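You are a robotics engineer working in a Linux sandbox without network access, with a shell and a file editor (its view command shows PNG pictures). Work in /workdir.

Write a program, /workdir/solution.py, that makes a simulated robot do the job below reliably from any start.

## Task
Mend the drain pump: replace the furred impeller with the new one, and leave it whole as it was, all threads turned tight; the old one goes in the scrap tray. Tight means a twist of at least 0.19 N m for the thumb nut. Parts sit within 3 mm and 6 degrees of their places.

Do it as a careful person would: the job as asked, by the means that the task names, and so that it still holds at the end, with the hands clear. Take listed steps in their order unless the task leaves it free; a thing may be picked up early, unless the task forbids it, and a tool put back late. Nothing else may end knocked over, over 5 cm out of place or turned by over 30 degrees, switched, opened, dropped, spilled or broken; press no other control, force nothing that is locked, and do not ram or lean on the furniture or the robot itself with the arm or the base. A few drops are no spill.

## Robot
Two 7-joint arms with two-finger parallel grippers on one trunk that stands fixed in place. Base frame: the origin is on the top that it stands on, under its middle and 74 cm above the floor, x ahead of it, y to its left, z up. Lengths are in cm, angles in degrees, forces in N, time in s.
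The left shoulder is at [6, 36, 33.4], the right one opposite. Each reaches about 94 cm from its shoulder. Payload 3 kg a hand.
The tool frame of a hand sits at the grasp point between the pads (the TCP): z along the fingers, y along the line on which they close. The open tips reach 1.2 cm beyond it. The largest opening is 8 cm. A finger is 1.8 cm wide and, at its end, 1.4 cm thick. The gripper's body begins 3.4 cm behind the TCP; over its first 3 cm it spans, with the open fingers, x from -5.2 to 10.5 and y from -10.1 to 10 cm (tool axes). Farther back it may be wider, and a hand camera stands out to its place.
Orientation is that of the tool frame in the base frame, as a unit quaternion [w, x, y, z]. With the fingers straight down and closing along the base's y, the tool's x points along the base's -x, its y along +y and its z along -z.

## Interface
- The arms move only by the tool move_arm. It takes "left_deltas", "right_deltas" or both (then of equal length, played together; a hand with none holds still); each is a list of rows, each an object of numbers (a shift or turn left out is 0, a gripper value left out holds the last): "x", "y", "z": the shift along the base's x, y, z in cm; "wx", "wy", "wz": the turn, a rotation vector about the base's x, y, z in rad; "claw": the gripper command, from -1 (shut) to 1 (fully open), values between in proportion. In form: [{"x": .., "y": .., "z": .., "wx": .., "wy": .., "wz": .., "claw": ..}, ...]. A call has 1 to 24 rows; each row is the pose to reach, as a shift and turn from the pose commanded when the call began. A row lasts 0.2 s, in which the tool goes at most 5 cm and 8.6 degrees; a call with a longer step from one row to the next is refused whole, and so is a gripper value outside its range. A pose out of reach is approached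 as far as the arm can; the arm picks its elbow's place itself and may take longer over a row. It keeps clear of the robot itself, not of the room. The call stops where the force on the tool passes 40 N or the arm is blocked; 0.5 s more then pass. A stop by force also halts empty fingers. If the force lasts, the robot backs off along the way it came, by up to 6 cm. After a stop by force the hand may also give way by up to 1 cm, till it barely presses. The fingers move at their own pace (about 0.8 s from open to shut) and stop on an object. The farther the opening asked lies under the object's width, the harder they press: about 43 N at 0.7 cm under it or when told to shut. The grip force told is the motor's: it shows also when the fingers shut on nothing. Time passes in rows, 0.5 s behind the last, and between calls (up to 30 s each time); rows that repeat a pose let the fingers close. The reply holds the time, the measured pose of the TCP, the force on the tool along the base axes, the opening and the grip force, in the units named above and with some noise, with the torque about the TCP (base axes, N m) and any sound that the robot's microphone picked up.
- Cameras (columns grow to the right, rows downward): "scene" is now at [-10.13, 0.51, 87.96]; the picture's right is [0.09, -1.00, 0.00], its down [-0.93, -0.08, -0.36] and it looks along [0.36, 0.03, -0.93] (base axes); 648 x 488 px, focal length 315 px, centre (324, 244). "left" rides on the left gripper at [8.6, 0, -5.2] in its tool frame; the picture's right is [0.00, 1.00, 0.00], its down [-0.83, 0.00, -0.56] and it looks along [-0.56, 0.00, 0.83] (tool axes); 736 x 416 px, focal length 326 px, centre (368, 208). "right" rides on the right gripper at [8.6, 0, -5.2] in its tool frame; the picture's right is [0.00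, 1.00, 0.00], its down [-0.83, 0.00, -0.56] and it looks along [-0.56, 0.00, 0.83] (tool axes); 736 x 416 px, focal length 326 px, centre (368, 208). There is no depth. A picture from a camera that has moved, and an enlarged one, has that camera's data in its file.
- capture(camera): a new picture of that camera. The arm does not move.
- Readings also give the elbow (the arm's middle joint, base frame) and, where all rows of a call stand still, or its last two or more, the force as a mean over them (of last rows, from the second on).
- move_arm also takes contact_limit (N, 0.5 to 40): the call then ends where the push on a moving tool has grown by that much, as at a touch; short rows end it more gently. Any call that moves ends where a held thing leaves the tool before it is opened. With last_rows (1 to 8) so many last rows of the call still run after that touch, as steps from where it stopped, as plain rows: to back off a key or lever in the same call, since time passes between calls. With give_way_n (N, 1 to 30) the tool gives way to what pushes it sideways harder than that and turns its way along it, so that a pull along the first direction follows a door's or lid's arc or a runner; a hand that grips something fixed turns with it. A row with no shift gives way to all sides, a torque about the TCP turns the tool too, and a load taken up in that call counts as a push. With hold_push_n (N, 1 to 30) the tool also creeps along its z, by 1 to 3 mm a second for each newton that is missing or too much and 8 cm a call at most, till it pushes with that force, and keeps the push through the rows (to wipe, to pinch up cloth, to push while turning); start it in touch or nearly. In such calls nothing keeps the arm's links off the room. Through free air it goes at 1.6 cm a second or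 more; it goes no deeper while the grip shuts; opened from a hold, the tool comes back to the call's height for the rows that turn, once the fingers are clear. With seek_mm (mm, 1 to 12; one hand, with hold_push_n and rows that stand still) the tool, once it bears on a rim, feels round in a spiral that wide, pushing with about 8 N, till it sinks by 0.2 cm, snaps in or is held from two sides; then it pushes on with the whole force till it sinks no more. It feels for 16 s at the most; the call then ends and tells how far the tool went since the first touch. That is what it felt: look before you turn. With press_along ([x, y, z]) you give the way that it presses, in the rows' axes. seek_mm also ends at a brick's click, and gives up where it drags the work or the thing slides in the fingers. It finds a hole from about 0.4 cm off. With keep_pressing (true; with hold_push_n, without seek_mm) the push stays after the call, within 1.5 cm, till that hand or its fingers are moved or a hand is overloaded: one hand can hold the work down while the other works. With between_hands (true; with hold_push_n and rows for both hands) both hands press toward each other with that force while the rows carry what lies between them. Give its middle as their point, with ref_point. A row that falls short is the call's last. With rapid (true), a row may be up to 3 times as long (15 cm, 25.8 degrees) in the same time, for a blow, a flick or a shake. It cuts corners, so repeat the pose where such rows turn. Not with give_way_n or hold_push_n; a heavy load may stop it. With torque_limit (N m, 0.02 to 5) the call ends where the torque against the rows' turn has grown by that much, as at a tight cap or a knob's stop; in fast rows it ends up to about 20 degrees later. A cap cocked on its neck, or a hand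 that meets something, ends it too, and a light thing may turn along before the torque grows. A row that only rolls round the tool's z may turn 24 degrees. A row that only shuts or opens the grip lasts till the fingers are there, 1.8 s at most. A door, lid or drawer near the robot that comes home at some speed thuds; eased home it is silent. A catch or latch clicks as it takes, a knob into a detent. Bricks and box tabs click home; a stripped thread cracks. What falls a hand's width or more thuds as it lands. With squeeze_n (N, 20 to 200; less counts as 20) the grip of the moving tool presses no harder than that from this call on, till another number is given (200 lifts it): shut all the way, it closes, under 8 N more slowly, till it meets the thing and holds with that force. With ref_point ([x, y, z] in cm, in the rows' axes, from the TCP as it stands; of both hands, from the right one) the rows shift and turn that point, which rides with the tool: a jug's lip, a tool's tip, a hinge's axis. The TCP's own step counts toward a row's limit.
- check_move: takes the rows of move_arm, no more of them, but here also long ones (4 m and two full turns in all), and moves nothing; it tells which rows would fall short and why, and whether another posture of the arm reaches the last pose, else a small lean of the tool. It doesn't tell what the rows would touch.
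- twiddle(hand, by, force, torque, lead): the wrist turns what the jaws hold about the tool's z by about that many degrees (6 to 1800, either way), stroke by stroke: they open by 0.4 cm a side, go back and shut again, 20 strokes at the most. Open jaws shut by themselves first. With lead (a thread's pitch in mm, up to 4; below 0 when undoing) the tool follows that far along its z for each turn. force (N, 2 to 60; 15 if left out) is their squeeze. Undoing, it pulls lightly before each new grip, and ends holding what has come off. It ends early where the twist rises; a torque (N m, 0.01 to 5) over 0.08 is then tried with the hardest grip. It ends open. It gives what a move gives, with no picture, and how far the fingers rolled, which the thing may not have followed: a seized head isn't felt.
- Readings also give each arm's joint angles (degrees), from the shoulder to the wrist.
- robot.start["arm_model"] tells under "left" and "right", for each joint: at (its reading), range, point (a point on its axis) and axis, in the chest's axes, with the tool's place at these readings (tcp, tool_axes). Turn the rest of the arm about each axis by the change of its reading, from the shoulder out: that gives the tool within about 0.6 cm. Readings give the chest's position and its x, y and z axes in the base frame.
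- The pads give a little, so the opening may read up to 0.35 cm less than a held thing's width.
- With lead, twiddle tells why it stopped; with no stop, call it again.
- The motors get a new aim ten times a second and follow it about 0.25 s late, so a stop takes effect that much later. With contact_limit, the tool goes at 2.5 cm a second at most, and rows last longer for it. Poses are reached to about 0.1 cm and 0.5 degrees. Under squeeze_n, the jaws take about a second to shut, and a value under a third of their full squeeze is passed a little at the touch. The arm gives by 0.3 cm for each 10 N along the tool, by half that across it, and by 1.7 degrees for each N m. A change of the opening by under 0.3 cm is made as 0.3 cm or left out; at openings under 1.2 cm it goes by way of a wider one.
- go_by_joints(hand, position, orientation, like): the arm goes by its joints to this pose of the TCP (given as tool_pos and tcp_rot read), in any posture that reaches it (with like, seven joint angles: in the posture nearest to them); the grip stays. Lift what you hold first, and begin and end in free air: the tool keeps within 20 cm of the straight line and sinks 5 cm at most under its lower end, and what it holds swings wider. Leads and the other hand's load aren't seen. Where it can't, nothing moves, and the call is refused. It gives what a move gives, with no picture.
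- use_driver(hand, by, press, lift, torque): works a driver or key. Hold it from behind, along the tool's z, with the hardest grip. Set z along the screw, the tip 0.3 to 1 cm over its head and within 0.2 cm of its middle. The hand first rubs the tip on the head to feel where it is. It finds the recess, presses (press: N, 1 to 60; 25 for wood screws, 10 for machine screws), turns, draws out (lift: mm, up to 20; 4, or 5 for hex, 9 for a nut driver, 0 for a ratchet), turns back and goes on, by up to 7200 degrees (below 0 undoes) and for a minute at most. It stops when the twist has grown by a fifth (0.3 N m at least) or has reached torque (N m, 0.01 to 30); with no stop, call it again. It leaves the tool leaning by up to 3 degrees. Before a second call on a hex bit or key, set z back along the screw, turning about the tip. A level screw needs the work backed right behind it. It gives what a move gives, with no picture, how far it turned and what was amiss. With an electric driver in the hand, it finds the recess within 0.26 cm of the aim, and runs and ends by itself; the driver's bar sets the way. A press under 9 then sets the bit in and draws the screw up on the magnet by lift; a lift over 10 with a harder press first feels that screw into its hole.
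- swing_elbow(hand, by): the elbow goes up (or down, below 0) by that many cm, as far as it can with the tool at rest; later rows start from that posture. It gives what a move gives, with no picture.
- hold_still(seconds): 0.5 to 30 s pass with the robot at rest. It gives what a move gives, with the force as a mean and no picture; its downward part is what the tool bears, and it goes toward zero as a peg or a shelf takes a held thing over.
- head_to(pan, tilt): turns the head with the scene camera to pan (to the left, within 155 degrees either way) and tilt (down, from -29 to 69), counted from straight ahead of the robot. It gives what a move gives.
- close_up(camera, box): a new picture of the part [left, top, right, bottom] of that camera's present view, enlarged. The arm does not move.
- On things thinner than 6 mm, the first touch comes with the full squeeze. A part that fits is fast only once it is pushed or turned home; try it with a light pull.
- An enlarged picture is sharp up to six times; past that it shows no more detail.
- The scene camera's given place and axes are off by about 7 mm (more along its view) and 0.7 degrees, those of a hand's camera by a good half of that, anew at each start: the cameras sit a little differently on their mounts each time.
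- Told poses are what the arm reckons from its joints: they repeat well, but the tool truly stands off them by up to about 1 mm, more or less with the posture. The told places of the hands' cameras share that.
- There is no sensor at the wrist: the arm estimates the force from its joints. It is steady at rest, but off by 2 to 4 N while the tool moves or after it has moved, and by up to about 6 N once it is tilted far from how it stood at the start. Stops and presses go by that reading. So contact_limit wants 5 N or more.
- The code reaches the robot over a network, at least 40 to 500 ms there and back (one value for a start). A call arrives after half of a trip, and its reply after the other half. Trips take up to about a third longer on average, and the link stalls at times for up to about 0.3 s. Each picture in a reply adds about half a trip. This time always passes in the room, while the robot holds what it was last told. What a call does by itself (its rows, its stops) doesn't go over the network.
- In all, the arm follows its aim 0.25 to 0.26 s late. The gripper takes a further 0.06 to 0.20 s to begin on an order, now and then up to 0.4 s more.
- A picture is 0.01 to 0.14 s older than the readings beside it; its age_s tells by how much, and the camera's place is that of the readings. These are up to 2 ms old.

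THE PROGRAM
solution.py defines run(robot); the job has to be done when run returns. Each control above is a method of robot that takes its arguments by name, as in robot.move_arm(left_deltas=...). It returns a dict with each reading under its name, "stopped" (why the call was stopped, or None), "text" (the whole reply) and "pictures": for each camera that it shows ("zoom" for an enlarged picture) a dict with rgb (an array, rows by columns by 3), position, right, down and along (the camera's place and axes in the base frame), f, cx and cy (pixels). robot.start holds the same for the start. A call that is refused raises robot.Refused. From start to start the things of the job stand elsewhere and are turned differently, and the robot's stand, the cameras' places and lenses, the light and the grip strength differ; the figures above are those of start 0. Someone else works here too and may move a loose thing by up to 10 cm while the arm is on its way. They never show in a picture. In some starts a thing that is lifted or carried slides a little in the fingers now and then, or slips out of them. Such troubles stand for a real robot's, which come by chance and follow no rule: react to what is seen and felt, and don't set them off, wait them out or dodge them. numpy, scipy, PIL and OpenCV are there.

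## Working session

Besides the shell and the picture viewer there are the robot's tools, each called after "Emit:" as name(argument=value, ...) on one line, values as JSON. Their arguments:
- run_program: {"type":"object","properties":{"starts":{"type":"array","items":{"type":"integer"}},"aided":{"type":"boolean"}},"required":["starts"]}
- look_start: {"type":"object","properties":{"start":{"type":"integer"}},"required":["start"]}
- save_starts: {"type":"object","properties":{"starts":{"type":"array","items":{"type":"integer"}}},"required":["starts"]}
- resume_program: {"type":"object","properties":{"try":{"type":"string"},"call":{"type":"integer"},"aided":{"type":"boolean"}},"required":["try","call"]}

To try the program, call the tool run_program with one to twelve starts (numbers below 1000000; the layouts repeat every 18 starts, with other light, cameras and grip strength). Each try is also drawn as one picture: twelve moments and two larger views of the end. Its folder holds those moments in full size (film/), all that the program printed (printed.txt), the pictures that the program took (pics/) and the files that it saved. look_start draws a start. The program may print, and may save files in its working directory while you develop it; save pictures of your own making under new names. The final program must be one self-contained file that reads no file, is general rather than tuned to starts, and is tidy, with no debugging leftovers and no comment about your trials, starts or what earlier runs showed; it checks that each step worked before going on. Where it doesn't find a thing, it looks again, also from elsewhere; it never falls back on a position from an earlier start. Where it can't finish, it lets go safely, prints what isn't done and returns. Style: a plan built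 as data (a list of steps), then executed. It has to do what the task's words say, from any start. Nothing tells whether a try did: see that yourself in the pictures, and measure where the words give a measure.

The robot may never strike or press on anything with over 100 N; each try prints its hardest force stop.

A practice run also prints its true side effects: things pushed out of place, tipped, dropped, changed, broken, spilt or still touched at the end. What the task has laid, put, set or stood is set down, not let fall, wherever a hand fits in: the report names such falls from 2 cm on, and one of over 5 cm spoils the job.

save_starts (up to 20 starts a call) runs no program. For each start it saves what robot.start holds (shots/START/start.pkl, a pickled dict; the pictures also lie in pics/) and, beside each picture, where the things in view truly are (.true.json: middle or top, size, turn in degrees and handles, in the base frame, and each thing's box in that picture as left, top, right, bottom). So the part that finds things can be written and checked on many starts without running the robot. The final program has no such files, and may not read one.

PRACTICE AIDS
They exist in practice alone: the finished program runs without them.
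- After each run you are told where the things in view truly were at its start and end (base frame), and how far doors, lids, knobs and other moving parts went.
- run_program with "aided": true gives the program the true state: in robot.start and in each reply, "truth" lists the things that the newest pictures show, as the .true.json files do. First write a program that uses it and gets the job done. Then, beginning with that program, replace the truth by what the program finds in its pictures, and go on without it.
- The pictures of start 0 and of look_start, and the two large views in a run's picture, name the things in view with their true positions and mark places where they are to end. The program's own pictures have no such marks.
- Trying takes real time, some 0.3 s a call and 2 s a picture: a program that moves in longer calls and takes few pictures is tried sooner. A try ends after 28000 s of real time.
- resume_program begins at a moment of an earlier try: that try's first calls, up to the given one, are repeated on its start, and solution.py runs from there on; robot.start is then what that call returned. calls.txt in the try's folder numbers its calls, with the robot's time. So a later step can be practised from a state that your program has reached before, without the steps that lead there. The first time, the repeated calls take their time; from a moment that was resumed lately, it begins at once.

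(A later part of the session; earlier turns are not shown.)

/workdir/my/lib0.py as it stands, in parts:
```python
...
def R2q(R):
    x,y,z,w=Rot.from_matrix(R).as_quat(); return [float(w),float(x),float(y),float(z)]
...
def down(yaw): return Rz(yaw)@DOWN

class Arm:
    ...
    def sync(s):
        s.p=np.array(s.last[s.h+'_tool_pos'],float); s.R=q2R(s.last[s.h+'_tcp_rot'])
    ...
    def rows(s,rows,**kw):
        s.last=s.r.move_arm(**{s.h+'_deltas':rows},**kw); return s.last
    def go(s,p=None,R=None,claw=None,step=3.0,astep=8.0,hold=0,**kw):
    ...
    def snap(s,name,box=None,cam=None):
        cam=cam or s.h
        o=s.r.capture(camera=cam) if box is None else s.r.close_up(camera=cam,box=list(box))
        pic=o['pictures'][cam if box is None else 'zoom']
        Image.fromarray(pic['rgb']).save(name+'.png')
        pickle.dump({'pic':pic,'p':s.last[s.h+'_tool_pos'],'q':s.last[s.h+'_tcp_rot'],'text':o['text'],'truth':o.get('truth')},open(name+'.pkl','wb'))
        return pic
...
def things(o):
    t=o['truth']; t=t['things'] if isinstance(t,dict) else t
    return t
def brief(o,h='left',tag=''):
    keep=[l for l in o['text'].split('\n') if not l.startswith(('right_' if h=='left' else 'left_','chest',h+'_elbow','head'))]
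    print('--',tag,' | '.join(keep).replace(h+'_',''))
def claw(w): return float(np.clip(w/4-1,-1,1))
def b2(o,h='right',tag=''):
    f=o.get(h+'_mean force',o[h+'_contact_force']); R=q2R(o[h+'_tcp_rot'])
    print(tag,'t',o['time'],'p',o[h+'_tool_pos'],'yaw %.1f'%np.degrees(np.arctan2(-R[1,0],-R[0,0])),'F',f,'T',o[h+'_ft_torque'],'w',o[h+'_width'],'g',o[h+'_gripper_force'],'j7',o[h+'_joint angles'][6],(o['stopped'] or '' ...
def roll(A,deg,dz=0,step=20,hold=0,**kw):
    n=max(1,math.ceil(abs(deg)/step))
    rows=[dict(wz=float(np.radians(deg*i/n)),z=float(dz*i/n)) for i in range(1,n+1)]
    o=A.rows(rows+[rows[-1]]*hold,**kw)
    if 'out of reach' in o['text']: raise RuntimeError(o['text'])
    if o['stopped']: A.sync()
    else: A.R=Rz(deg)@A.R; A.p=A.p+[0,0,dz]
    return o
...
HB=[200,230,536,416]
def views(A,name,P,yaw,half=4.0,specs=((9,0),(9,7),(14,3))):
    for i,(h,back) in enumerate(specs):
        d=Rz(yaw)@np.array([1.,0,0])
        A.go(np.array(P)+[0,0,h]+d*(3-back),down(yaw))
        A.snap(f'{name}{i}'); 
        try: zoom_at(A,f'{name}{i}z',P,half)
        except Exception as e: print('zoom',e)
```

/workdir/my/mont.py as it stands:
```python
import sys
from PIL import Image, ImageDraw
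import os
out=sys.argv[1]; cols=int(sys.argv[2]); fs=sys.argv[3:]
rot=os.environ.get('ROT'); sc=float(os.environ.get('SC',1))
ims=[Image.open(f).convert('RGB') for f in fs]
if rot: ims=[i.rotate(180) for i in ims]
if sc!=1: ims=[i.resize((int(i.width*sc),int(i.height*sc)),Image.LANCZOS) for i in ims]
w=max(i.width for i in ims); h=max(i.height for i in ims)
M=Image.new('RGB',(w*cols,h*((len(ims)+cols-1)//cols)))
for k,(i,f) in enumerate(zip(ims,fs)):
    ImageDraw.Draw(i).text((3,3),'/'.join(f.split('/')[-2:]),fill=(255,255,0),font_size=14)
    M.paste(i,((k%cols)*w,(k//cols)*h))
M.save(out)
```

```bash
cd /workdir; d=runs/011_start1; head -12 $d/printed.txt | cut -c1-200; SC=0.7 python3 my/mont.py my/v.png 3 $d/old_grip.png $d/tray.png $d/shaft0z.png $d/shaft1z.png $d/shaftb0z.png $d/shaftb1z.png $d/new_open.png $d/new_grip.png $d/new_held.png $d/new_over.png $d/new_overz.png $d/new_in.png; tail -3 $d/calls.txt
```

```text
 t 348.5 p [25.99, 2.03, 10.96] yaw 90.0 F [-1.1, -1.4, 1.5] T [0.26, -0.12, 0.02] w 2.41 g 0.2 j7 -48.8  
vanes t 350.2 p [25.96, 1.99, 10.14] yaw 90.0 F [-0.4, -1.2, -0.3] T [0.29, -0.06, 0.02] w 2.41 g 0.1 j7 -51.0 hand): the force on the tool changed by as much as was a 
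grip old t 352.8 p [26.02, 2.05, 10.35] yaw 90.0 F [-0.18, -0.74, -1.46] T [0.23, -0.11, -0.04] w 1.39 g 40.6 j7 -50.6  
old up t 354.3 p [26.02, 2.05, 10.35] yaw 90.0 F [1.44, 1.66, -8.82] T [0.28, -0.14, -0.03] w 1.39 g 40.8 j7 -50.6  
old up t 355.5 p [25.98, 2.01, 10.41] yaw 89.8 F [2.04, 3.11, -16.84] T [0.31, -0.19, -0.09] w 1.39 g 41.0 j7 -50.2  
old up t 356.6 p [26.0, 2.0, 10.65] yaw 90.0 F [3.29, 5.76, -20.69] T [0.38, -0.14, -0.11] w 1.39 g 41.1 j7 -49.6  
old up t 357.8 p [26.0, 1.99, 11.01] yaw 89.8 F [2.96, 3.86, -18.12] T [0.39, -0.1, -0.12] w 1.39 g 40.9 j7 -48.7  
old up t 359.0 p [25.97, 2.0, 11.6] yaw 90.0 F [0.1, -0.46, -4.11] T [0.2, 0.03, -0.09] w 1.39 g 40.5 j7 -47.1  
old up t 360.2 p [25.99, 1.98, 11.81] yaw 90.0 F [0.13, -0.76, -1.2] T [0.14, 0.02, -0.11] w 1.39 g 40.5 j7 -46.4  
tray t 369.6 p [36.27, 20.75, 3.01] yaw 90.0 F [-0.4, 0.3, 1.2] T [0.07, -0.13, 0.06] w 1.39 g 40.9 j7 -55.8 hand): the force on the tool changed by as much as was a 
Traceback (most recent call last):
281 383.0 s capture
282 383.2 s close_up
283 385.6 s move_armTraceback (most recent call last):
  File "/workdir/my/mont.py", line 6, in <module>
    ims=[Image.open(f).convert('RGB') for f in fs]
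         ~~~~~~~~~~^^^
    fp = builtins.open(filename, "rb")
FileNotFoundError: [Errno 2] No such file or directory: 'runs/011_start1/new_open.png'
```

View /workdir/my/v.png

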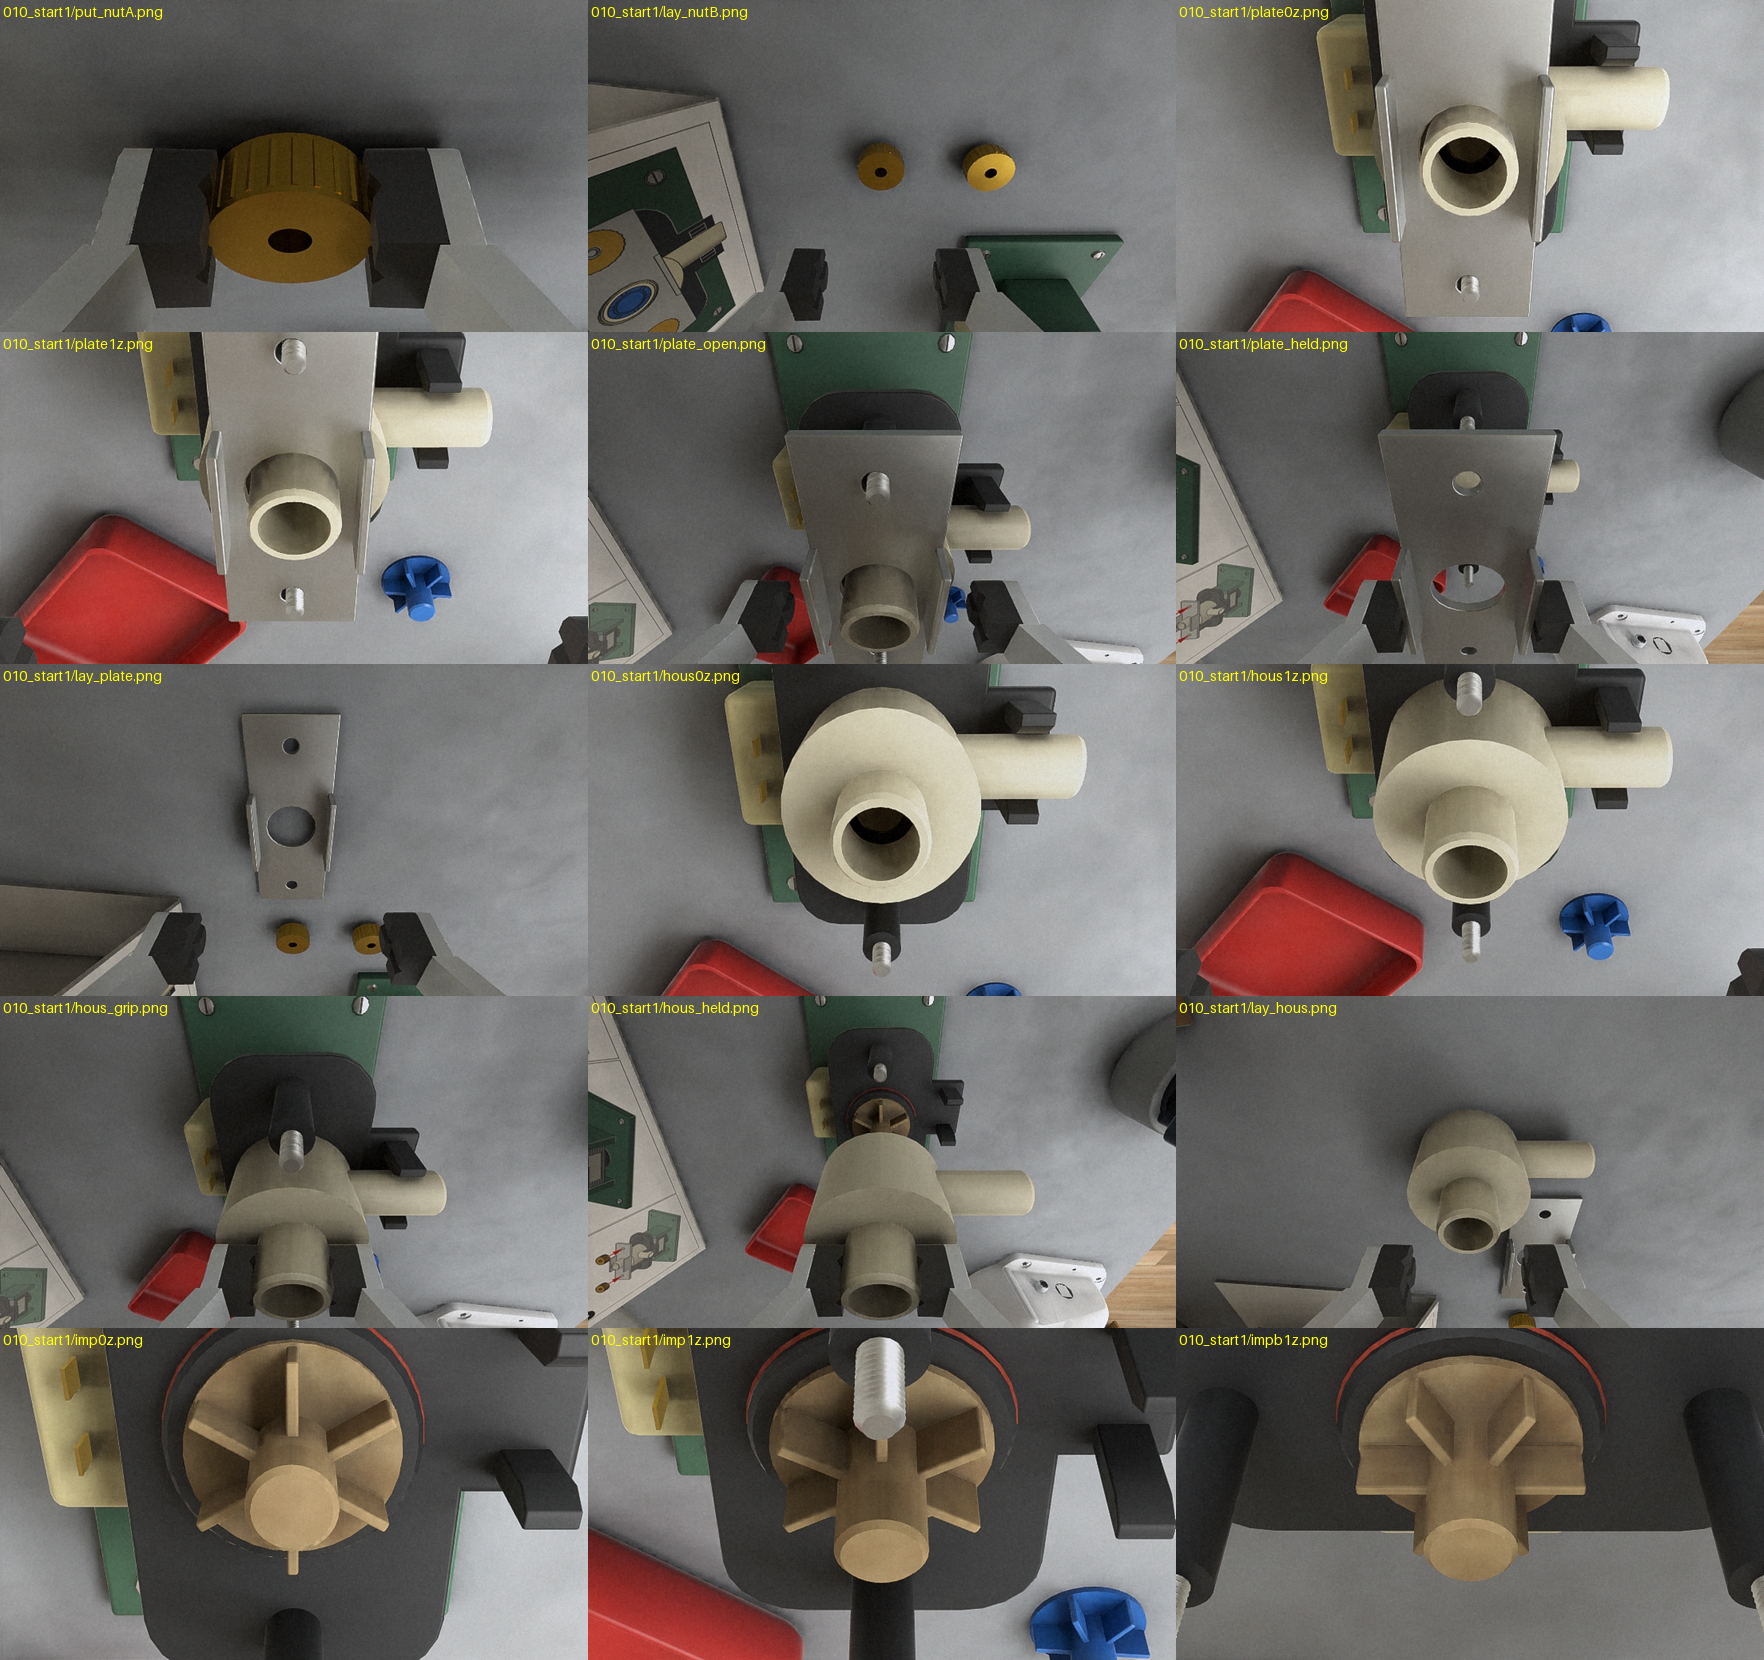

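```bash
cd /workdir; d=runs/011_start1; SC=0.7 python3 my/mont.py my/v.png 3 $d/old_grip.png $d/tray.png $d/shaft0z.png $d/shaft1z.png $d/shaftb0z.png $d/shaftb1z.png
cat my/lib0.py > solution.py; cat >> solution.py <<'EOF'

def run(robot):
    A=Arm(robot,'right'); L=Arm(robot,'left'); zg=10.35
    print(robot.start['right_joint angles'])
    A.go([26,2,25],down(90)); brief(A.last,'right')
    o=robot.go_by_joints(hand='left',position=[-18,76,48],orientation=R2q(down(120)),like=[-120,-12,0,112,0,80,0]); brief(o,'left')
    o=robot.go_by_joints(hand='right',position=[26,8,25],orientation=R2q(down(90)),like=[65,-5,0,140,0,45,-25]); brief(o,'right'); A.last=o; A.sync()
    A.go([19,18.6,20],down(90)); views(A,'new',[19,18.6,1.3],90,2.5,((8,0),)); brief(A.last,'right')
    A.go([19,18.6,10],down(90))
    A.go([19,18.9,zg-7.7+1.5]);A.go([19,18.9,zg-7.7],step=0.5,hold=1); A.snap('new_open',HB); brief(A.last,'right')
    imp=lambda:[x for x in things(robot.capture(camera='right')) if x['name']=='new impeller'][0]
    b2(A.go(claw=-1,hold=2),tag='grip new'); A.snap('new_grip',HB); A.snap('x')
    A.go([19,18.9,6]); A.snap('new_held',HB); print(imp())
    A.go([19,18.9,zg-7.7],step=0.5); A.go(claw=claw(3));A.go([19,18.9,8]);
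    p=imp()['centre']; print(p)
    A.go([p[0],p[1],zg-7.7],step=1,hold=1); A.go(claw=-1,hold=2)
    A.go([19,18.6,17]); A.go([26,2,17]); A.go([26,2,zg+2.5],hold=2); A.snap('new_over'); A.snap('new_overz',HB); brief(A.last,'right')
    b2(A.go([26,2,zg-0.3],step=0.2,contact_limit=8),tag='insert'); A.snap('new_in',HB)
    print(imp())
    for k in range(5): b2(A.go(A.p-[0,0,0.2],hold=2),tag='push')
    print(imp())
EOF
```

```text
(no output)
```

View /workdir/my/v.png

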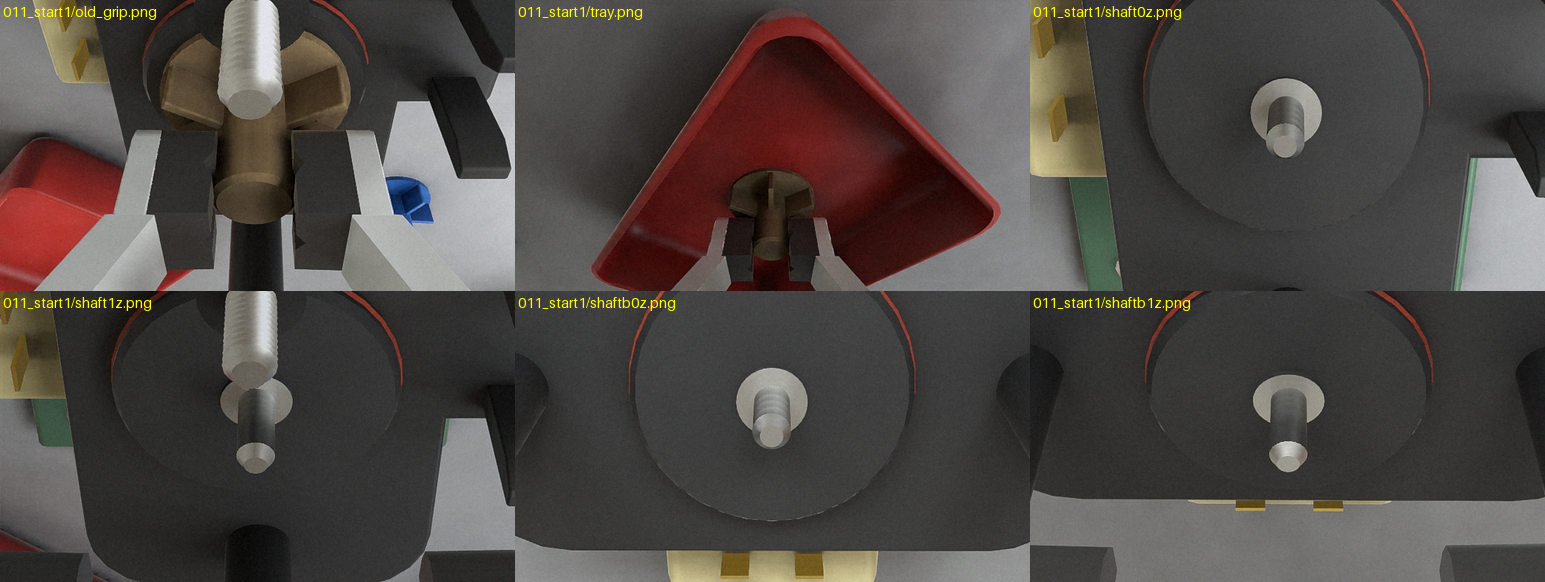

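Emit:
resume_program(try="011_start1", call=282, aided=true)

```text
start 1: the program ran to its end; ended at 426 s after 38 calls; force stops 0; side effects: dp impeller is still touched; picture: runs/012_start1/film.png
truly, at the start (base frame, cm): new impeller middle [19.0, 18.6, 1.3], turned -126.0 degrees; pump housing middle [24.4, 2.0, 9.9], turned -90.0 degrees; clamp plate middle [26.0, 2.0, 11.6], turned -90.0 degrees; thumb nut middle [26.0, 6.6, 11.8], turned -90.0 degrees; thumb nut middle [26.0, -2.6, 11.8], turned -90.0 degrees; scrap tray top [36.2, 20.7, 0.4], turned -129.0 degrees; drain pump leaflet middle [58.0, 2.8, 13.3], turned -97.0 degrees
truly, at the end (base frame, cm): new impeller middle [26.0, 2.0, 9.5], turned -125.0 degrees; thumb nut middle [32.0, -13.0, 0.7], turned 32.0 degrees; thumb nut middle [38.0, -13.0, 0.7], turned 30.0 degrees; furred impeller middle [36.2, 20.6, 1.7], turned -90.0 degrees; scrap tray top [36.2, 20.7, 0.4], turned -129.0 degrees; scrap tray middle [36.2, 20.7, 1.5], turned -129.0 degrees; drain pump leaflet middle [58.0, 2.8, 13.3], turned -97.0 degrees

--  time: 392.2 | tool_pos: [25.95, 7.98, 25.03] | tcp_rot: [0.001, 0.708, -0.706, -0.002] | contact_force: [-0.4, -0.5, 0.1] | ft_torque: [0.11, -0.03, 0.0] | width: 2.99 | gripper_force: 0.0 | joint angles: [63.2, -4.7, 2.3, 137.2, 0.6, 47.6, -25.0]
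--  time: 395.2 | tool_pos: [19.07, 21.66, 9.21] | tcp_rot: [0.0, 0.708, -0.706, 0.002] | contact_force: [-0.9, 0.4, -0.7] | ft_torque: [0.07, -0.2, 0.02] | width: 2.99 | gripper_force: 0.0 | joint angles: [71.8, 28.4, 5.4, 118.1, -4.9, 33.9, -9.5] | right joints allow a turn about the tool's z of: [10.0, -100.0]
--  time: 399.3 | tool_pos: [19.05, 18.9, 2.6] | tcp_rot: [0.001, 0.708, -0.707, 0.002] | contact_force: [0.5, -1.1, 0.9] | ft_torque: [0.1, -0.07, -0.08] | width: 2.99 | gripper_force: 0.0 | joint angles: [71.3, 34.1, 4.7, 122.0, -6.8, 24.4, -8.6] | right joints allow a turn about the tool's z of: [160.0, -230.0]
grip new t 401.0 p [19.05, 18.9, 2.61] yaw 89.6 F [0.71, -0.77, 0.46] T [0.04, -0.04, -0.08] w 1.39 g 40.7 j7 -8.2  
{'name': 'new impeller', 'centre': [19.0, 18.6, 4.6], 'size': [3.9, 3.9, 2.5], 'yaw': -125.0, 'tilt': 0, 'foot_top_z': [3.3, 5.8]}
[19.0, 18.6, 1.3]
--  time: 415.9 | tool_pos: [26.01, 2.02, 12.84] | tcp_rot: [0.0, -0.705, 0.71, -0.001] | contact_force: [0.0, 0.3, 1.6] | mean force: [0.09, 0.38, 1.21] | ft_torque: [0.03, 0.02, -0.02] | width: 1.39 | gripper_force: 41.6 | joint angles: [58.5, 3.2, 3.7, 150.9, -0.9, 26.0, -26.7] | right joints allow a turn about the tool's z of: [140.0, -180.0]
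insert t 419.2 p [26.05, 2.06, 11.3] yaw 89.6 F [-0.7, -1.2, 2.5] T [0.15, -0.03, -0.01] w 1.39 g 41.0 j7 -26.2  hand): the force on the tool changed by as much as was  
{'name': 'new impeller', 'centre': [26.0, 2.0, 9.9], 'size': [3.9, 3.9, 2.5], 'yaw': -125.0, 'tilt': 0, 'foot_top_z': [8.6, 11.1]}
push t 420.9 p [26.05, 2.06, 11.3] yaw 89.6 F [-1.5, -2.87, 7.44] T [0.1, -0.02, 0.0] w 1.39 g 40.8 j7 -26.2  
push t 422.1 p [26.05, 2.06, 11.28] yaw 89.6 F [-2.39, -4.48, 12.26] T [0.03, 0.03, -0.01] w 1.39 g 40.9 j7 -26.2  
push t 423.2 p [26.03, 2.09, 11.13] yaw 89.6 F [-2.91, -5.06, 12.82] T [0.06, 0.0, 0.0] w 1.39 g 40.6 j7 -26.2  
push t 424.4 p [26.04, 2.08, 11.09] yaw 89.7 F [-5.36, -5.1, 16.95] T [0.13, 0.06, -0.01] w 1.39 g 40.8 j7 -26.4  
push t 425.6 p [26.02, 2.08, 10.94] yaw 89.7 F [-3.72, -7.18, 18.35] T [0.09, 0.03, 0.0] w 1.39 g 40.7 j7 -26.1  
{'name': 'new impeller', 'centre': [26.0, 2.0, 9.5], 'size': [3.9, 3.9, 2.5], 'yaw': -125.0, 'tilt': 0, 'foot_top_z': [8.3, 10.8]}
```

```bash
cd /workdir; head -9 runs/012_start1/printed.txt | cut -c1-420
```

```text
[-13.6, -28.8, 86.8, 150.7, 46.2, 41.5, 34.6]
--  time: 386.2 | tool_pos: [26.01, 1.99, 24.96] | tcp_rot: [-0.001, -0.706, 0.708, 0.002] | contact_force: [-1.6, -1.4, -2.9] | ft_torque: [0.17, -0.26, -0.16] | width: 2.99 | gripper_force: 0.3 | joint angles: [7.1, -23.2, 55.1, 146.0, 24.9, 50.6, -46.5] | right joints allow a turn about the tool's z of: [190.0, -170.0]
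--  time: 389.8 | tool_pos: [-18.05, 75.99, 48.04] | tcp_rot: [0.002, 0.866, -0.5, -0.001] | contact_force: [1.1, -0.3, -1.2] | ft_torque: [0.06, 0.2, 0.01] | width: 7.99 | gripper_force: 0.1 | joint angles: [-116.6, -17.0, -3.8, 115.1, -1.3, 81.8, 0.0]
--  time: 392.2 | tool_pos: [25.95, 7.98, 25.03] | tcp_rot: [0.001, 0.708, -0.706, -0.002] | contact_force: [-0.4, -0.5, 0.1] | ft_torque: [0.11, -0.03, 0.0] | width: 2.99 | gripper_force: 0.0 | joint angles: [63.2, -4.7, 2.3, 137.2, 0.6, 47.6, -25.0]
--  time: 395.2 | tool_pos: [19.07, 21.66, 9.21] | tcp_rot: [0.0, 0.708, -0.706, 0.002] | contact_force: [-0.9, 0.4, -0.7] | ft_torque: [0.07, -0.2, 0.02] | width: 2.99 | gripper_force: 0.0 | joint angles: [71.8, 28.4, 5.4, 118.1, -4.9, 33.9, -9.5] | right joints allow a turn about the tool's z of: [10.0, -100.0]
--  time: 399.3 | tool_pos: [19.05, 18.9, 2.6] | tcp_rot: [0.001, 0.708, -0.707, 0.002] | contact_force: [0.5, -1.1, 0.9] | ft_torque: [0.1, -0.07, -0.08] | width: 2.99 | gripper_force: 0.0 | joint angles: [71.3, 34.1, 4.7, 122.0, -6.8, 24.4, -8.6] | right joints allow a turn about the tool's z of: [160.0, -230.0]
grip new t 401.0 p [19.05, 18.9, 2.61] yaw 89.6 F [0.71, -0.77, 0.46] T [0.04, -0.04, -0.08] w 1.39 g 40.7 j7 -8.2  
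{'name': 'new impeller', 'centre': [19.0, 18.6, 4.6], 'size': [3.9, 3.9, 2.5], 'yaw': -125.0, 'tilt': 0, 'foot_top_z': [3.3, 5.8]}
[19.0, 18.6, 1.3]
```

```bash
cd /workdir; tail -2 runs/012_start1/calls.txt; cat my/lib0.py > solution.py; cat >> solution.py <<'EOF'

def run(robot):
    A=Arm(robot,'right')
    def T(n): return [(x['centre'],x['yaw'],x['tilt'],x['foot_top_z']) for x in things(robot.capture(camera='right')) if x['name']==n]
    for k in range(2):
        o=A.rows([dict()]*10,hold_push_n=28); A.sync(); b2(o,tag='hold push')
        print(T('new impeller'))
    A.snap('new_home',HB)
    A.go(claw=claw(3)); A.go([26,2,18]); A.snap('new_seated')
    def fetch(x,y,z,w,top=18):
        A.go([x,y,top],down(90),claw=claw(w)); A.go([x,y,z+1.5]); A.go([x,y,z],step=0.5,hold=1); b2(A.go(claw=-1,hold=1),tag='grip'); A.go([x,y,top])
    fetch(43,-32,5.3,4,19.5)
    A.go([26,2,19.5]); A.go([26,2,17.5],hold=1)
    b2(A.go([26,2,12.0],step=0.3,contact_limit=8),tag='hous in'); print(T('pump housing'))
    o=A.rows([dict()]*6,hold_push_n=15); A.sync(); b2(o,tag='hold push'); print(T('pump housing'))
    A.go(claw=claw(4)); A.go([26,2,18])
    fetch(38,-22.95,1.75,6.5)
    A.go([26,2,18]); A.go([26,2,15.5],hold=1); A.snap('plate_over')
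    b2(A.go([26,2,12.1],step=0.3,contact_limit=6),tag='plate in'); print(T('clamp plate'))
    A.go(claw=claw(6.5)); A.go([26,2,18])
    fetch(38,-13,1.5,4)
    A.go([26,-2.6,18]); roll(A,100); A.go([26,-2.6,15],hold=1); A.snap('nut_over',HB)
    b2(A.go([26,-2.6,12.6],step=0.2,contact_limit=5),tag='nut on'); print(T('thumb nut')); A.snap('nut_on',HB)
    A.go(A.p-[0,0,0.12],hold=1); b2(A.last,tag='pre')
    for k in range(4): b2(roll(A,-45,-0.0125,hold=2),tag='r')
    print(T('thumb nut'))
    b2(A.go(A.p+[0,0,0.35],hold=2),tag='pull')
EOF
```

```text
319 425.6 s move_arm
320 425.7 s capture
```

Emit:
resume_program(try="012_start1", call=320, aided=true)

```text
start 1: the program crashed; ended at 442 s after 12 calls; force stops 1, the hardest at 44 N; side effects: dp housing is still touched; picture: runs/013_start1/film.png
truly, at the start (base frame, cm): new impeller middle [19.0, 18.6, 1.3], turned -126.0 degrees; pump housing middle [24.4, 2.0, 9.9], turned -90.0 degrees; clamp plate middle [26.0, 2.0, 11.6], turned -90.0 degrees; thumb nut middle [26.0, 6.6, 11.8], turned -90.0 degrees; thumb nut middle [26.0, -2.6, 11.8], turned -90.0 degrees; scrap tray top [36.2, 20.7, 0.4], turned -129.0 degrees; drain pump leaflet middle [58.0, 2.8, 13.3], turned -97.0 degrees
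truly, at the end (base frame, cm): new impeller middle [26.0, 2.0, 9.0], turned -125.0 degrees; pump housing middle [41.2, -31.9, 2.9], turned -90.0 degrees; clamp plate middle [37.9, -22.9, 0.9], turned -90.0 degrees; furred impeller middle [36.2, 20.6, 1.7], turned -90.0 degrees; scrap tray top [36.2, 20.7, 0.4], turned -129.0 degrees; drain pump leaflet middle [58.0, 2.8, 13.3], turned -97.0 degrees
hold push t 428.2 p [26.04, 2.06, 10.34] yaw 89.7 F [-4.88, -6.88, 24.59] T [-0.07, 0.23, -0.05] w 1.39 g 41.0 j7 -26.1  
[([26.0, 2.0, 9.0], -125.0, 1, [7.7, 10.2])]
hold push t 430.9 p [26.04, 2.05, 10.34] yaw 89.7 F [-5.73, -7.75, 27.66] T [0.0, 0.18, -0.05] w 1.39 g 41.2 j7 -26.2  
[([26.0, 2.0, 9.0], -125.0, 1, [7.7, 10.2])]
Traceback (most recent call last):
  File "solution.py", line 97, in run
    fetch(43,-32,5.3,4,19.5)
    ~~~~~^^^^^^^^^^^^^^^^^^^
  File "solution.py", line 96, in fetch
    A.go([x,y,top],down(90),claw=claw(w)); A.go([x,y,z+1.5]); A.go([x,y,z],step=0.5,hold=1); b2(A.go(claw=-1,hold=1),tag='grip'); A.go([x,y,top])
                                                                                                ~~~~^^^^^^^^^^^^^^^^
  File "solution.py", line 40, in go
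    raise RuntimeError(o['stopped'])
RuntimeError: stopped in row 1 (right hand): the force on the tool passed its limit at 44 N (the readings are from after the stop); the commanded pose is now the measured one
```

```bash
cd /workdir; head -7 runs/013_start1/printed.txt | cut -c1-320;  tail -2 runs/013_start1/calls.txt
```

```text
hold push t 428.2 p [26.04, 2.06, 10.34] yaw 89.7 F [-4.88, -6.88, 24.59] T [-0.07, 0.23, -0.05] w 1.39 g 41.0 j7 -26.1  
[([26.0, 2.0, 9.0], -125.0, 1, [7.7, 10.2])]
hold push t 430.9 p [26.04, 2.05, 10.34] yaw 89.7 F [-5.73, -7.75, 27.66] T [0.0, 0.18, -0.05] w 1.39 g 41.2 j7 -26.2  
[([26.0, 2.0, 9.0], -125.0, 1, [7.7, 10.2])]
Traceback (most recent call last):
331 441.2 s move_arm
332 442.1 s move_arm
```

```bash
cd /workdir; sed -n 321,327p runs/013_start1/calls.txt; cat my/lib0.py > solution.py; cat >> solution.py <<'EOF'

def run(robot):
    A=Arm(robot,'right')
    def T(n): return [(x['centre'],x['yaw'],x['tilt'],x['foot_top_z']) for x in things(robot.capture(camera='right')) if x['name']==n]
    def fetch(x,y,z,w,top=18):
        A.go([x,y,top],down(90),claw=claw(w)); A.go([x,y,z+1.5]); A.go([x,y,z],step=0.5,hold=1); b2(A.go(claw=-1,hold=1),tag='grip'); A.go([x,y,top])
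    fetch(43,-32,5.3,4,19.5)
    A.go([26,2,19.5]); A.go([26,2,17.5],hold=1)
    b2(A.go([26,2,12.0],step=0.3,contact_limit=8),tag='hous in'); print(T('pump housing'))
    b2(A.go(A.p-[0,0,0.35],hold=2),tag='push'); print(T('pump housing')); A.go(A.p+[0,0,0.35])
    A.go(claw=claw(4)); A.go([26,2,18]); A.sync()
    fetch(37.95,-22.95,1.75,6.5)
    A.go([26,2,18]); A.go([26,2,15.5],hold=1); A.snap('plate_over')
    b2(A.go([26,2,12.1],step=0.3,contact_limit=6),tag='plate in'); print(T('clamp plate'))
    A.go(claw=claw(6.5)); A.go([26,2,18]); A.sync()
    fetch(38,-13,1.5,4)
    A.go([26,-2.6,18]); roll(A,100); A.go([26,-2.6,15],hold=1); A.snap('nut_over',HB)
    b2(A.go([26,-2.6,12.6],step=0.2,contact_limit=5),tag='nut on'); print(T('thumb nut')); A.snap('nut_on',HB)
    A.go(A.p-[0,0,0.12],hold=1); b2(A.last,tag='pre')
    for k in range(4): b2(roll(A,-45,-0.0125,hold=2),tag='r')
    print(T('thumb nut'))
    b2(A.go(A.p+[0,0,0.35],hold=2),tag='pull')
EOF
```

```text
321 428.2 s move_arm
322 428.3 s capture
323 430.9 s move_arm
324 431.0 s capture
325 431.4 s close_up
326 433.2 s move_arm
327 434.4 s move_arm
```

Emit:
resume_program(try="013_start1", call=327, aided=true)

```text
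start 1: the program ran to its end; ended at 502 s after 45 calls; force stops 0; side effects: dp nut1 is still touched; picture: runs/014_start1/film.png
truly, at the start (base frame, cm): new impeller middle [19.0, 18.6, 1.3], turned -126.0 degrees; pump housing middle [24.4, 2.0, 9.9], turned -90.0 degrees; clamp plate middle [26.0, 2.0, 11.6], turned -90.0 degrees; thumb nut middle [26.0, 6.6, 11.8], turned -90.0 degrees; thumb nut middle [26.0, -2.6, 11.8], turned -90.0 degrees; scrap tray top [36.2, 20.7, 0.4], turned -129.0 degrees; drain pump leaflet middle [58.0, 2.8, 13.3], turned -97.0 degrees
truly, at the end (base frame, cm): pump housing middle [24.4, 2.1, 9.9], turned -90.0 degrees; clamp plate middle [26.0, 2.0, 11.6], turned -90.0 degrees; thumb nut middle [32.0, -13.0, 0.7], turned 32.0 degrees; thumb nut middle [26.0, -2.6, 12.4], turned -50.0 degrees; furred impeller middle [36.2, 20.6, 1.7], turned -90.0 degrees; scrap tray top [36.2, 20.7, 0.4], turned -129.0 degrees; scrap tray middle [36.2, 20.7, 1.5], turned -129.0 degrees; drain pump leaflet middle [58.0, 2.8, 13.3], turned -97.0 degrees
grip t 441.9 p [42.94, -32.03, 5.33] yaw 90.0 F [0.28, -0.11, -0.84] T [-0.01, 0.02, 0.08] w 2.45 g 40.9 j7 -100.3  
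hous in t 454.0 p [26.0, 2.01, 12.34] yaw 90.0 F [1.1, -2.2, 1.1] T [0.33, 0.12, -0.01] w 2.45 g 40.8 j7 -27.5  hand): the force on the tool changed by as much as was  
[([24.4, 2.1, 9.9], -90.0, 0, [7.0, 12.8])]
push t 455.3 p [26.01, 2.0, 12.34] yaw 90.0 F [0.17, -5.55, 8.77] T [0.35, 0.2, -0.02] w 2.45 g 41.2 j7 -27.8  
[([24.4, 2.1, 9.9], -90.0, 0, [7.0, 12.8])]
grip t 466.0 p [37.9, -22.87, 1.74] yaw 90.1 F [0.52, -0.95, 2.25] T [0.27, -0.01, 0.05] w 4.32 g 40.8 j7 -85.8  
plate in t 475.0 p [25.97, 2.09, 12.44] yaw 90.1 F [-0.3, -0.5, 0.9] T [0.23, -0.01, 0.09] w 4.32 g 41.0 j7 -27.3  hand): the force on the tool changed by as much as was  
[([26.0, 2.0, 11.6], -90.0, 0, [10.7, 12.4])]
grip t 483.6 p [38.0, -12.94, 1.54] yaw 90.2 F [0.13, -0.97, 1.9] T [0.12, 0.0, -0.04] w 2.35 g 40.4 j7 -66.8  
nut on t 492.9 p [26.01, -2.58, 13.26] yaw -169.8 F [2.3, -0.3, 0.2] T [0.04, 0.25, 0.05] w 2.35 g 41.6 j7 -129.7  hand): the force on the tool changed by as much as was  
[([32.0, -13.0, 0.7], 32.0, 0, [0.0, 1.4]), ([26.0, -2.6, 12.4], 130.0, 0, [11.7, 13.1])]
pre t 494.3 p [26.01, -2.58, 13.26] yaw -169.8 F [1.4, -0.9, 2.7] T [0.03, 0.23, 0.05] w 2.35 g 40.8 j7 -129.7  
r t 495.9 p [26.01, -2.58, 13.25] yaw 145.1 F [0.87, -1.93, 5.72] T [0.17, 0.13, 0.04] w 2.35 g 41.1 j7 -84.9  
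r t 497.5 p [26.01, -2.59, 13.24] yaw 100.3 F [-1.21, -0.11, 4.67] T [-0.06, 0.0, 0.03] w 2.35 g 41.3 j7 -40.4  
r t 499.1 p [26.01, -2.59, 13.22] yaw 54.9 F [-0.61, -0.1, 4.22] T [-0.05, 0.09, 0.04] w 2.35 g 40.4 j7 4.6  
r t 500.7 p [26.01, -2.58, 13.21] yaw 10.1 F [0.2, -1.29, 4.06] T [0.08, 0.09, 0.03] w 2.35 g 40.9 j7 49.1  
[([32.0, -13.0, 0.7], 32.0, 0, [0.0, 1.4]), ([26.0, -2.6, 12.4], -50.0, 0, [11.7, 13.1])]
pull t 502.0 p [26.01, -2.58, 13.21] yaw 10.2 F [1.72, 1.84, -6.16] T [0.13, 0.05, 0.0] w 2.35 g 40.5 j7 49.1
```

```bash
cd /workdir; head -9 runs/014_start1/printed.txt | cut -c1-320;  tail -2 runs/014_start1/calls.txt
```

```text
grip t 441.9 p [42.94, -32.03, 5.33] yaw 90.0 F [0.28, -0.11, -0.84] T [-0.01, 0.02, 0.08] w 2.45 g 40.9 j7 -100.3  
hous in t 454.0 p [26.0, 2.01, 12.34] yaw 90.0 F [1.1, -2.2, 1.1] T [0.33, 0.12, -0.01] w 2.45 g 40.8 j7 -27.5  hand): the force on the tool changed by as much as was  
[([24.4, 2.1, 9.9], -90.0, 0, [7.0, 12.8])]
push t 455.3 p [26.01, 2.0, 12.34] yaw 90.0 F [0.17, -5.55, 8.77] T [0.35, 0.2, -0.02] w 2.45 g 41.2 j7 -27.8  
[([24.4, 2.1, 9.9], -90.0, 0, [7.0, 12.8])]
grip t 466.0 p [37.9, -22.87, 1.74] yaw 90.1 F [0.52, -0.95, 2.25] T [0.27, -0.01, 0.05] w 4.32 g 40.8 j7 -85.8  
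plate in t 475.0 p [25.97, 2.09, 12.44] yaw 90.1 F [-0.3, -0.5, 0.9] T [0.23, -0.01, 0.09] w 4.32 g 41.0 j7 -27.3  hand): the force on the tool changed by as much as was  
[([26.0, 2.0, 11.6], -90.0, 0, [10.7, 12.4])]
grip t 483.6 p [38.0, -12.94, 1.54] yaw 90.2 F [0.13, -0.97, 1.9] T [0.12, 0.0, -0.04] w 2.35 g 40.4 j7 -66.8  
371 500.8 s capture
372 502.0 s move_arm
```

```bash
cd /workdir; cat my/lib0.py > solution.py; cat >> solution.py <<'EOF'

def run(robot):
    A=Arm(robot,'right')
    def T(n): return [(x['centre'],x['yaw'],x['tilt'],x['foot_top_z']) for x in things(robot.capture(camera='right')) if x['name']==n and x['centre'][2]>5]
    A.go(A.p-[0,0,0.22]); A.go(claw=claw(3.2)); A.sync(); A.go([26,-2.6,13.1],hold=1)
    roll(A,220,step=23)
    for k in range(10):
        A.go(claw=-1)
        o=roll(A,-250,-0.07,step=23,torque_limit=0.3); b2(o,tag='s%d'%k)
        if o['stopped']: print(o['text']); break
        A.go(claw=claw(3.2)); roll(A,250,step=23)
    print(T('thumb nut'))
    b2(A.go(hold=2),tag='rest')
    b2(A.go(claw=claw(3.2),hold=2),tag='open')
    roll(A,40); roll(A,-10);b2(A.go(hold=2),tag='rest')
    b2(A.go(claw=-1,hold=2),tag='shut')
    for k in range(14):
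        b2(roll(A,-2 if k<8 else -6,hold=2),tag='r'); 
        if k%3==1: print(T('thumb nut'))
EOF
```

```text
(no output)
```

Emit:
resume_program(try="014_start1", call=372, aided=true)

```text
start 1: the program ran to its end; ended at 596 s after 60 calls; force stops 0; side effects: dp nut1 is still touched; picture: runs/015_start1/film.png
truly, at the start (base frame, cm): new impeller middle [19.0, 18.6, 1.3], turned -126.0 degrees; pump housing middle [24.4, 2.0, 9.9], turned -90.0 degrees; clamp plate middle [26.0, 2.0, 11.6], turned -90.0 degrees; thumb nut middle [26.0, 6.6, 11.8], turned -90.0 degrees; thumb nut middle [26.0, -2.6, 11.8], turned -90.0 degrees; scrap tray top [36.2, 20.7, 0.4], turned -129.0 degrees; drain pump leaflet middle [58.0, 2.8, 13.3], turned -97.0 degrees
truly, at the end (base frame, cm): pump housing middle [24.4, 2.0, 9.9], turned -90.0 degrees; clamp plate middle [25.9, 2.1, 11.6], turned -90.0 degrees; thumb nut middle [32.0, -13.0, 0.7], turned 32.0 degrees; thumb nut middle [26.0, -2.6, 11.8], turned 123.0 degrees; furred impeller middle [36.2, 20.6, 1.7], turned -90.0 degrees; scrap tray top [36.2, 20.7, 0.4], turned -129.0 degrees; scrap tray middle [36.2, 20.7, 1.5], turned -129.0 degrees; drain pump leaflet middle [58.0, 2.8, 13.3], turned -97.0 degrees
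.0]
chest position: [-0.01, -0.01, 33.4]
chest axes: [[1.0, 0.0, 0.0], [0.0, 1.0, 0.0], [0.0, 0.0, 1.0]]
stopped in row 11 (right hand): the torque grew by the amount asked; the commanded pose is now the measured one
[([26.0, -2.6, 11.8], 125.0, 0, [11.1, 12.5])]
rest t 572.6 p [26.06, -2.58, 12.57] yaw -2.4 F [0.5, 0.62, 1.22] T [-0.11, 0.04, 0.01] w 2.38 g 41.2 j7 60.5  
open t 574.4 p [26.06, -2.58, 12.57] yaw -2.4 F [0.16, 0.59, 0.16] T [-0.09, 0.04, -0.13] w 3.2 g 0.0 j7 60.5  
rest t 577.4 p [26.06, -2.56, 12.54] yaw 27.7 F [1.08, -1.04, 1.2] T [0.23, -0.02, 0.0] w 3.2 g 0.1 j7 30.1  
shut t 578.8 p [26.06, -2.56, 12.55] yaw 27.7 F [1.13, -1.22, 1.53] T [0.17, -0.04, 0.06] w 2.38 g 41.0 j7 30.1  
r t 580.0 p [26.06, -2.56, 12.56] yaw 26.2 F [1.14, -1.99, 1.01] T [0.09, -0.06, 0.32] w 2.38 g 41.2 j7 31.6  
r t 581.2 p [26.07, -2.56, 12.57] yaw 24.0 F [1.21, -1.99, 0.55] T [0.52, 0.11, 0.22] w 2.38 g 40.6 j7 33.8  
[([26.0, -2.6, 11.8], 125.0, 0, [11.1, 12.5])]
r t 582.5 p [26.07, -2.56, 12.57] yaw 22.1 F [0.17, -2.18, 0.38] T [0.1, -0.14, 0.16] w 2.41 g 41.3 j7 35.7  
r t 583.7 p [26.07, -2.56, 12.57] yaw 20.0 F [0.25, -1.73, 0.66] T [0.38, 0.01, 0.14] w 2.41 g 41.4 j7 37.8  
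r t 584.9 p [26.07, -2.56, 12.57] yaw 17.8 F [0.29, -1.35, 1.3] T [0.0, -0.07, 0.07] w 2.41 g 40.8 j7 39.9  
[([26.0, -2.6, 11.8], 124.0, 0, [11.1, 12.5])]
r t 586.3 p [26.08, -2.57, 12.57] yaw 16.0 F [-0.21, -1.47, 1.31] T [0.3, -0.03, 0.07] w 2.41 g 40.5 j7 42.0  
r t 587.5 p [26.08, -2.57, 12.57] yaw 14.0 F [-0.72, -1.18, 1.25] T [-0.02, -0.18, 0.04] w 2.38 g 41.3 j7 43.9  
r t 588.7 p [26.08, -2.57, 12.57] yaw 11.8 F [-0.68, -0.65, 1.88] T [0.11, -0.08, 0.15] w 2.38 g 41.3 j7 46.2  
[([26.0, -2.6, 11.8], 124.0, 0, [11.1, 12.5])]
r t 590.0 p [26.07, -2.58, 12.57] yaw 5.8 F [0.32, -1.24, 1.42] T [0.03, -0.05, 0.01] w 2.35 g 41.0 j7 52.3  
r t 591.2 p [26.05, -2.58, 12.57] yaw -0.0 F [-0.31, -1.0, 1.26] T [0.25, -0.06, 0.38] w 2.35 g 41.2 j7 58.1  
r t 592.5 p [26.04, -2.59, 12.57] yaw -6.0 F [-0.6, -2.01, 2.12] T [0.47, -0.04, 0.29] w 2.38 g 41.5 j7 64.1  
[([26.0, -2.6, 11.8], 123.0, 0, [11.1, 12.5])]
r t 593.8 p [26.02, -2.59, 12.57] yaw -12.0 F [-0.13, -2.09, 2.02] T [0.51, 0.06, 0.14] w 2.41 g 40.7 j7 70.2  
r t 594.9 p [26.02, -2.59, 12.57] yaw -18.1 F [-0.1, -0.02, 1.25] T [-0.15, 0.05, 0.06] w 2.38 g 41.0 j7 76.3  
r t 596.1 p [26.02, -2.59, 12.57] yaw -24.1 F [0.87, 0.24, 1.54] T [-0.04, 0.13, -0.1] w 2.35 g 40.9 j7 82.4  
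[([26.0, -2.6, 11.8], 123.0, 0, [11.1, 12.5])]
```

```bash
cd /workdir; grep -v '^left\|^chest' runs/015_start1/printed.txt | cut -c1-250 | head -32;  tail -2 runs/015_start1/calls.txt
```

```text
s0 t 511.9 p [26.0, -2.59, 12.96] yaw -20.0 F [-0.1, -0.4, 1.1] T [0.18, -0.03, -0.15] w 2.41 g 41.0 j7 78.7  
s1 t 521.1 p [26.05, -2.6, 12.93] yaw -20.1 F [1.0, 2.8, 1.0] T [0.07, -0.05, -0.17] w 2.38 g 41.4 j7 78.4  
s2 t 530.4 p [26.02, -2.61, 12.92] yaw -20.0 F [1.6, 3.0, -0.2] T [0.1, -0.06, -0.08] w 2.35 g 41.2 j7 77.8  
s3 t 538.4 p [26.02, -2.61, 12.82] yaw -20.0 F [1.3, 3.0, 0.1] T [0.05, -0.01, 0.02] w 2.38 g 40.4 j7 78.0  
s4 t 546.2 p [26.04, -2.64, 12.71] yaw -20.3 F [5.3, 1.9, -0.3] T [-0.17, 0.11, 0.02] w 2.41 g 41.0 j7 78.3  
s5 t 554.3 p [26.02, -2.6, 12.67] yaw -20.3 F [1.9, 3.3, -2.0] T [0.03, 0.02, -0.05] w 2.35 g 41.5 j7 78.1  
s6 t 562.6 p [26.06, -2.61, 12.6] yaw -20.3 F [2.1, 2.5, 0.3] T [0.21, -0.12, -0.08] w 2.38 g 41.1 j7 77.5  
s7 t 571.3 p [26.06, -2.58, 12.57] yaw -2.5 F [-1.3, -0.8, 3.8] T [-0.17, 0.03, -0.2] w 2.38 g 40.9 j7 60.5  hand): the torque grew by the amount asked; the command 
time: 571.3
right_tool_pos: [26.06, -2.58, 12.57]
right_tcp_rot: [0.003, 0.022, 1.0, 0.0]
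right_contact_force: [-1.3, -0.8, 3.8]
right_ft_torque: [-0.17, 0.03, -0.2]
right_width: 2.38
right_gripper_force: 40.9
right_joint angles: [29.6, -1.9, 30.0, 158.3, 1.6, 23.2, 60.5]
right_elbow: [9.28, -29.38, 65.21]
right joints allow a turn about the tool's z of: [60.0, -270.0]
stopped in row 11 (right hand): the torque grew by the amount asked; the commanded pose is now the measured one
[([26.0, -2.6, 11.8], 125.0, 0, [11.1, 12.5])]
rest t 572.6 p [26.06, -2.58, 12.57] yaw -2.4 F [0.5, 0.62, 1.22] T [-0.11, 0.04, 0.01] w 2.38 g 41.2 j7 60.5  
open t 574.4 p [26.06, -2.58, 12.57] yaw -2.4 F [0.16, 0.59, 0.16] T [-0.09, 0.04, -0.13] w 3.2 g 0.0 j7 60.5  
rest t 577.4 p [26.06, -2.56, 12.54] yaw 27.7 F [1.08, -1.04, 1.2] T [0.23, -0.02, 0.0] w 3.2 g 0.1 j7 30.1  
shut t 578.8 p [26.06, -2.56, 12.55] yaw 27.7 F [1.13, -1.22, 1.53] T [0.17, -0.04, 0.06] w 2.38 g 41.0 j7 30.1  
r t 580.0 p [26.06, -2.56, 12.56] yaw 26.2 F [1.14, -1.99, 1.01] T [0.09, -0.06, 0.32] w 2.38 g 41.2 j7 31.6  
r t 581.2 p [26.07, -2.56, 12.57] yaw 24.0 F [1.21, -1.99, 0.55] T [0.52, 0.11, 0.22] w 2.38 g 40.6 j7 33.8  
[([26.0, -2.6, 11.8], 125.0, 0, [11.1, 12.5])]
r t 582.5 p [26.07, -2.56, 12.57] yaw 22.1 F [0.17, -2.18, 0.38] T [0.1, -0.14, 0.16] w 2.41 g 41.3 j7 35.7  
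r t 583.7 p [26.07, -2.56, 12.57] yaw 20.0 F [0.25, -1.73, 0.66] T [0.38, 0.01, 0.14] w 2.41 g 41.4 j7 37.8  
r t 584.9 p [26.07, -2.56, 12.57] yaw 17.8 F [0.29, -1.35, 1.3] T [0.0, -0.07, 0.07] w 2.41 g 40.8 j7 39.9  
[([26.0, -2.6, 11.8], 124.0, 0, [11.1, 12.5])]
r t 586.3 p [26.08, -2.57, 12.57] yaw 16.0 F [-0.21, -1.47, 1.31] T [0.3, -0.03, 0.07] w 2.41 g 40.5 j7 42.0  
431 596.1 s move_arm
432 596.2 s capture
```

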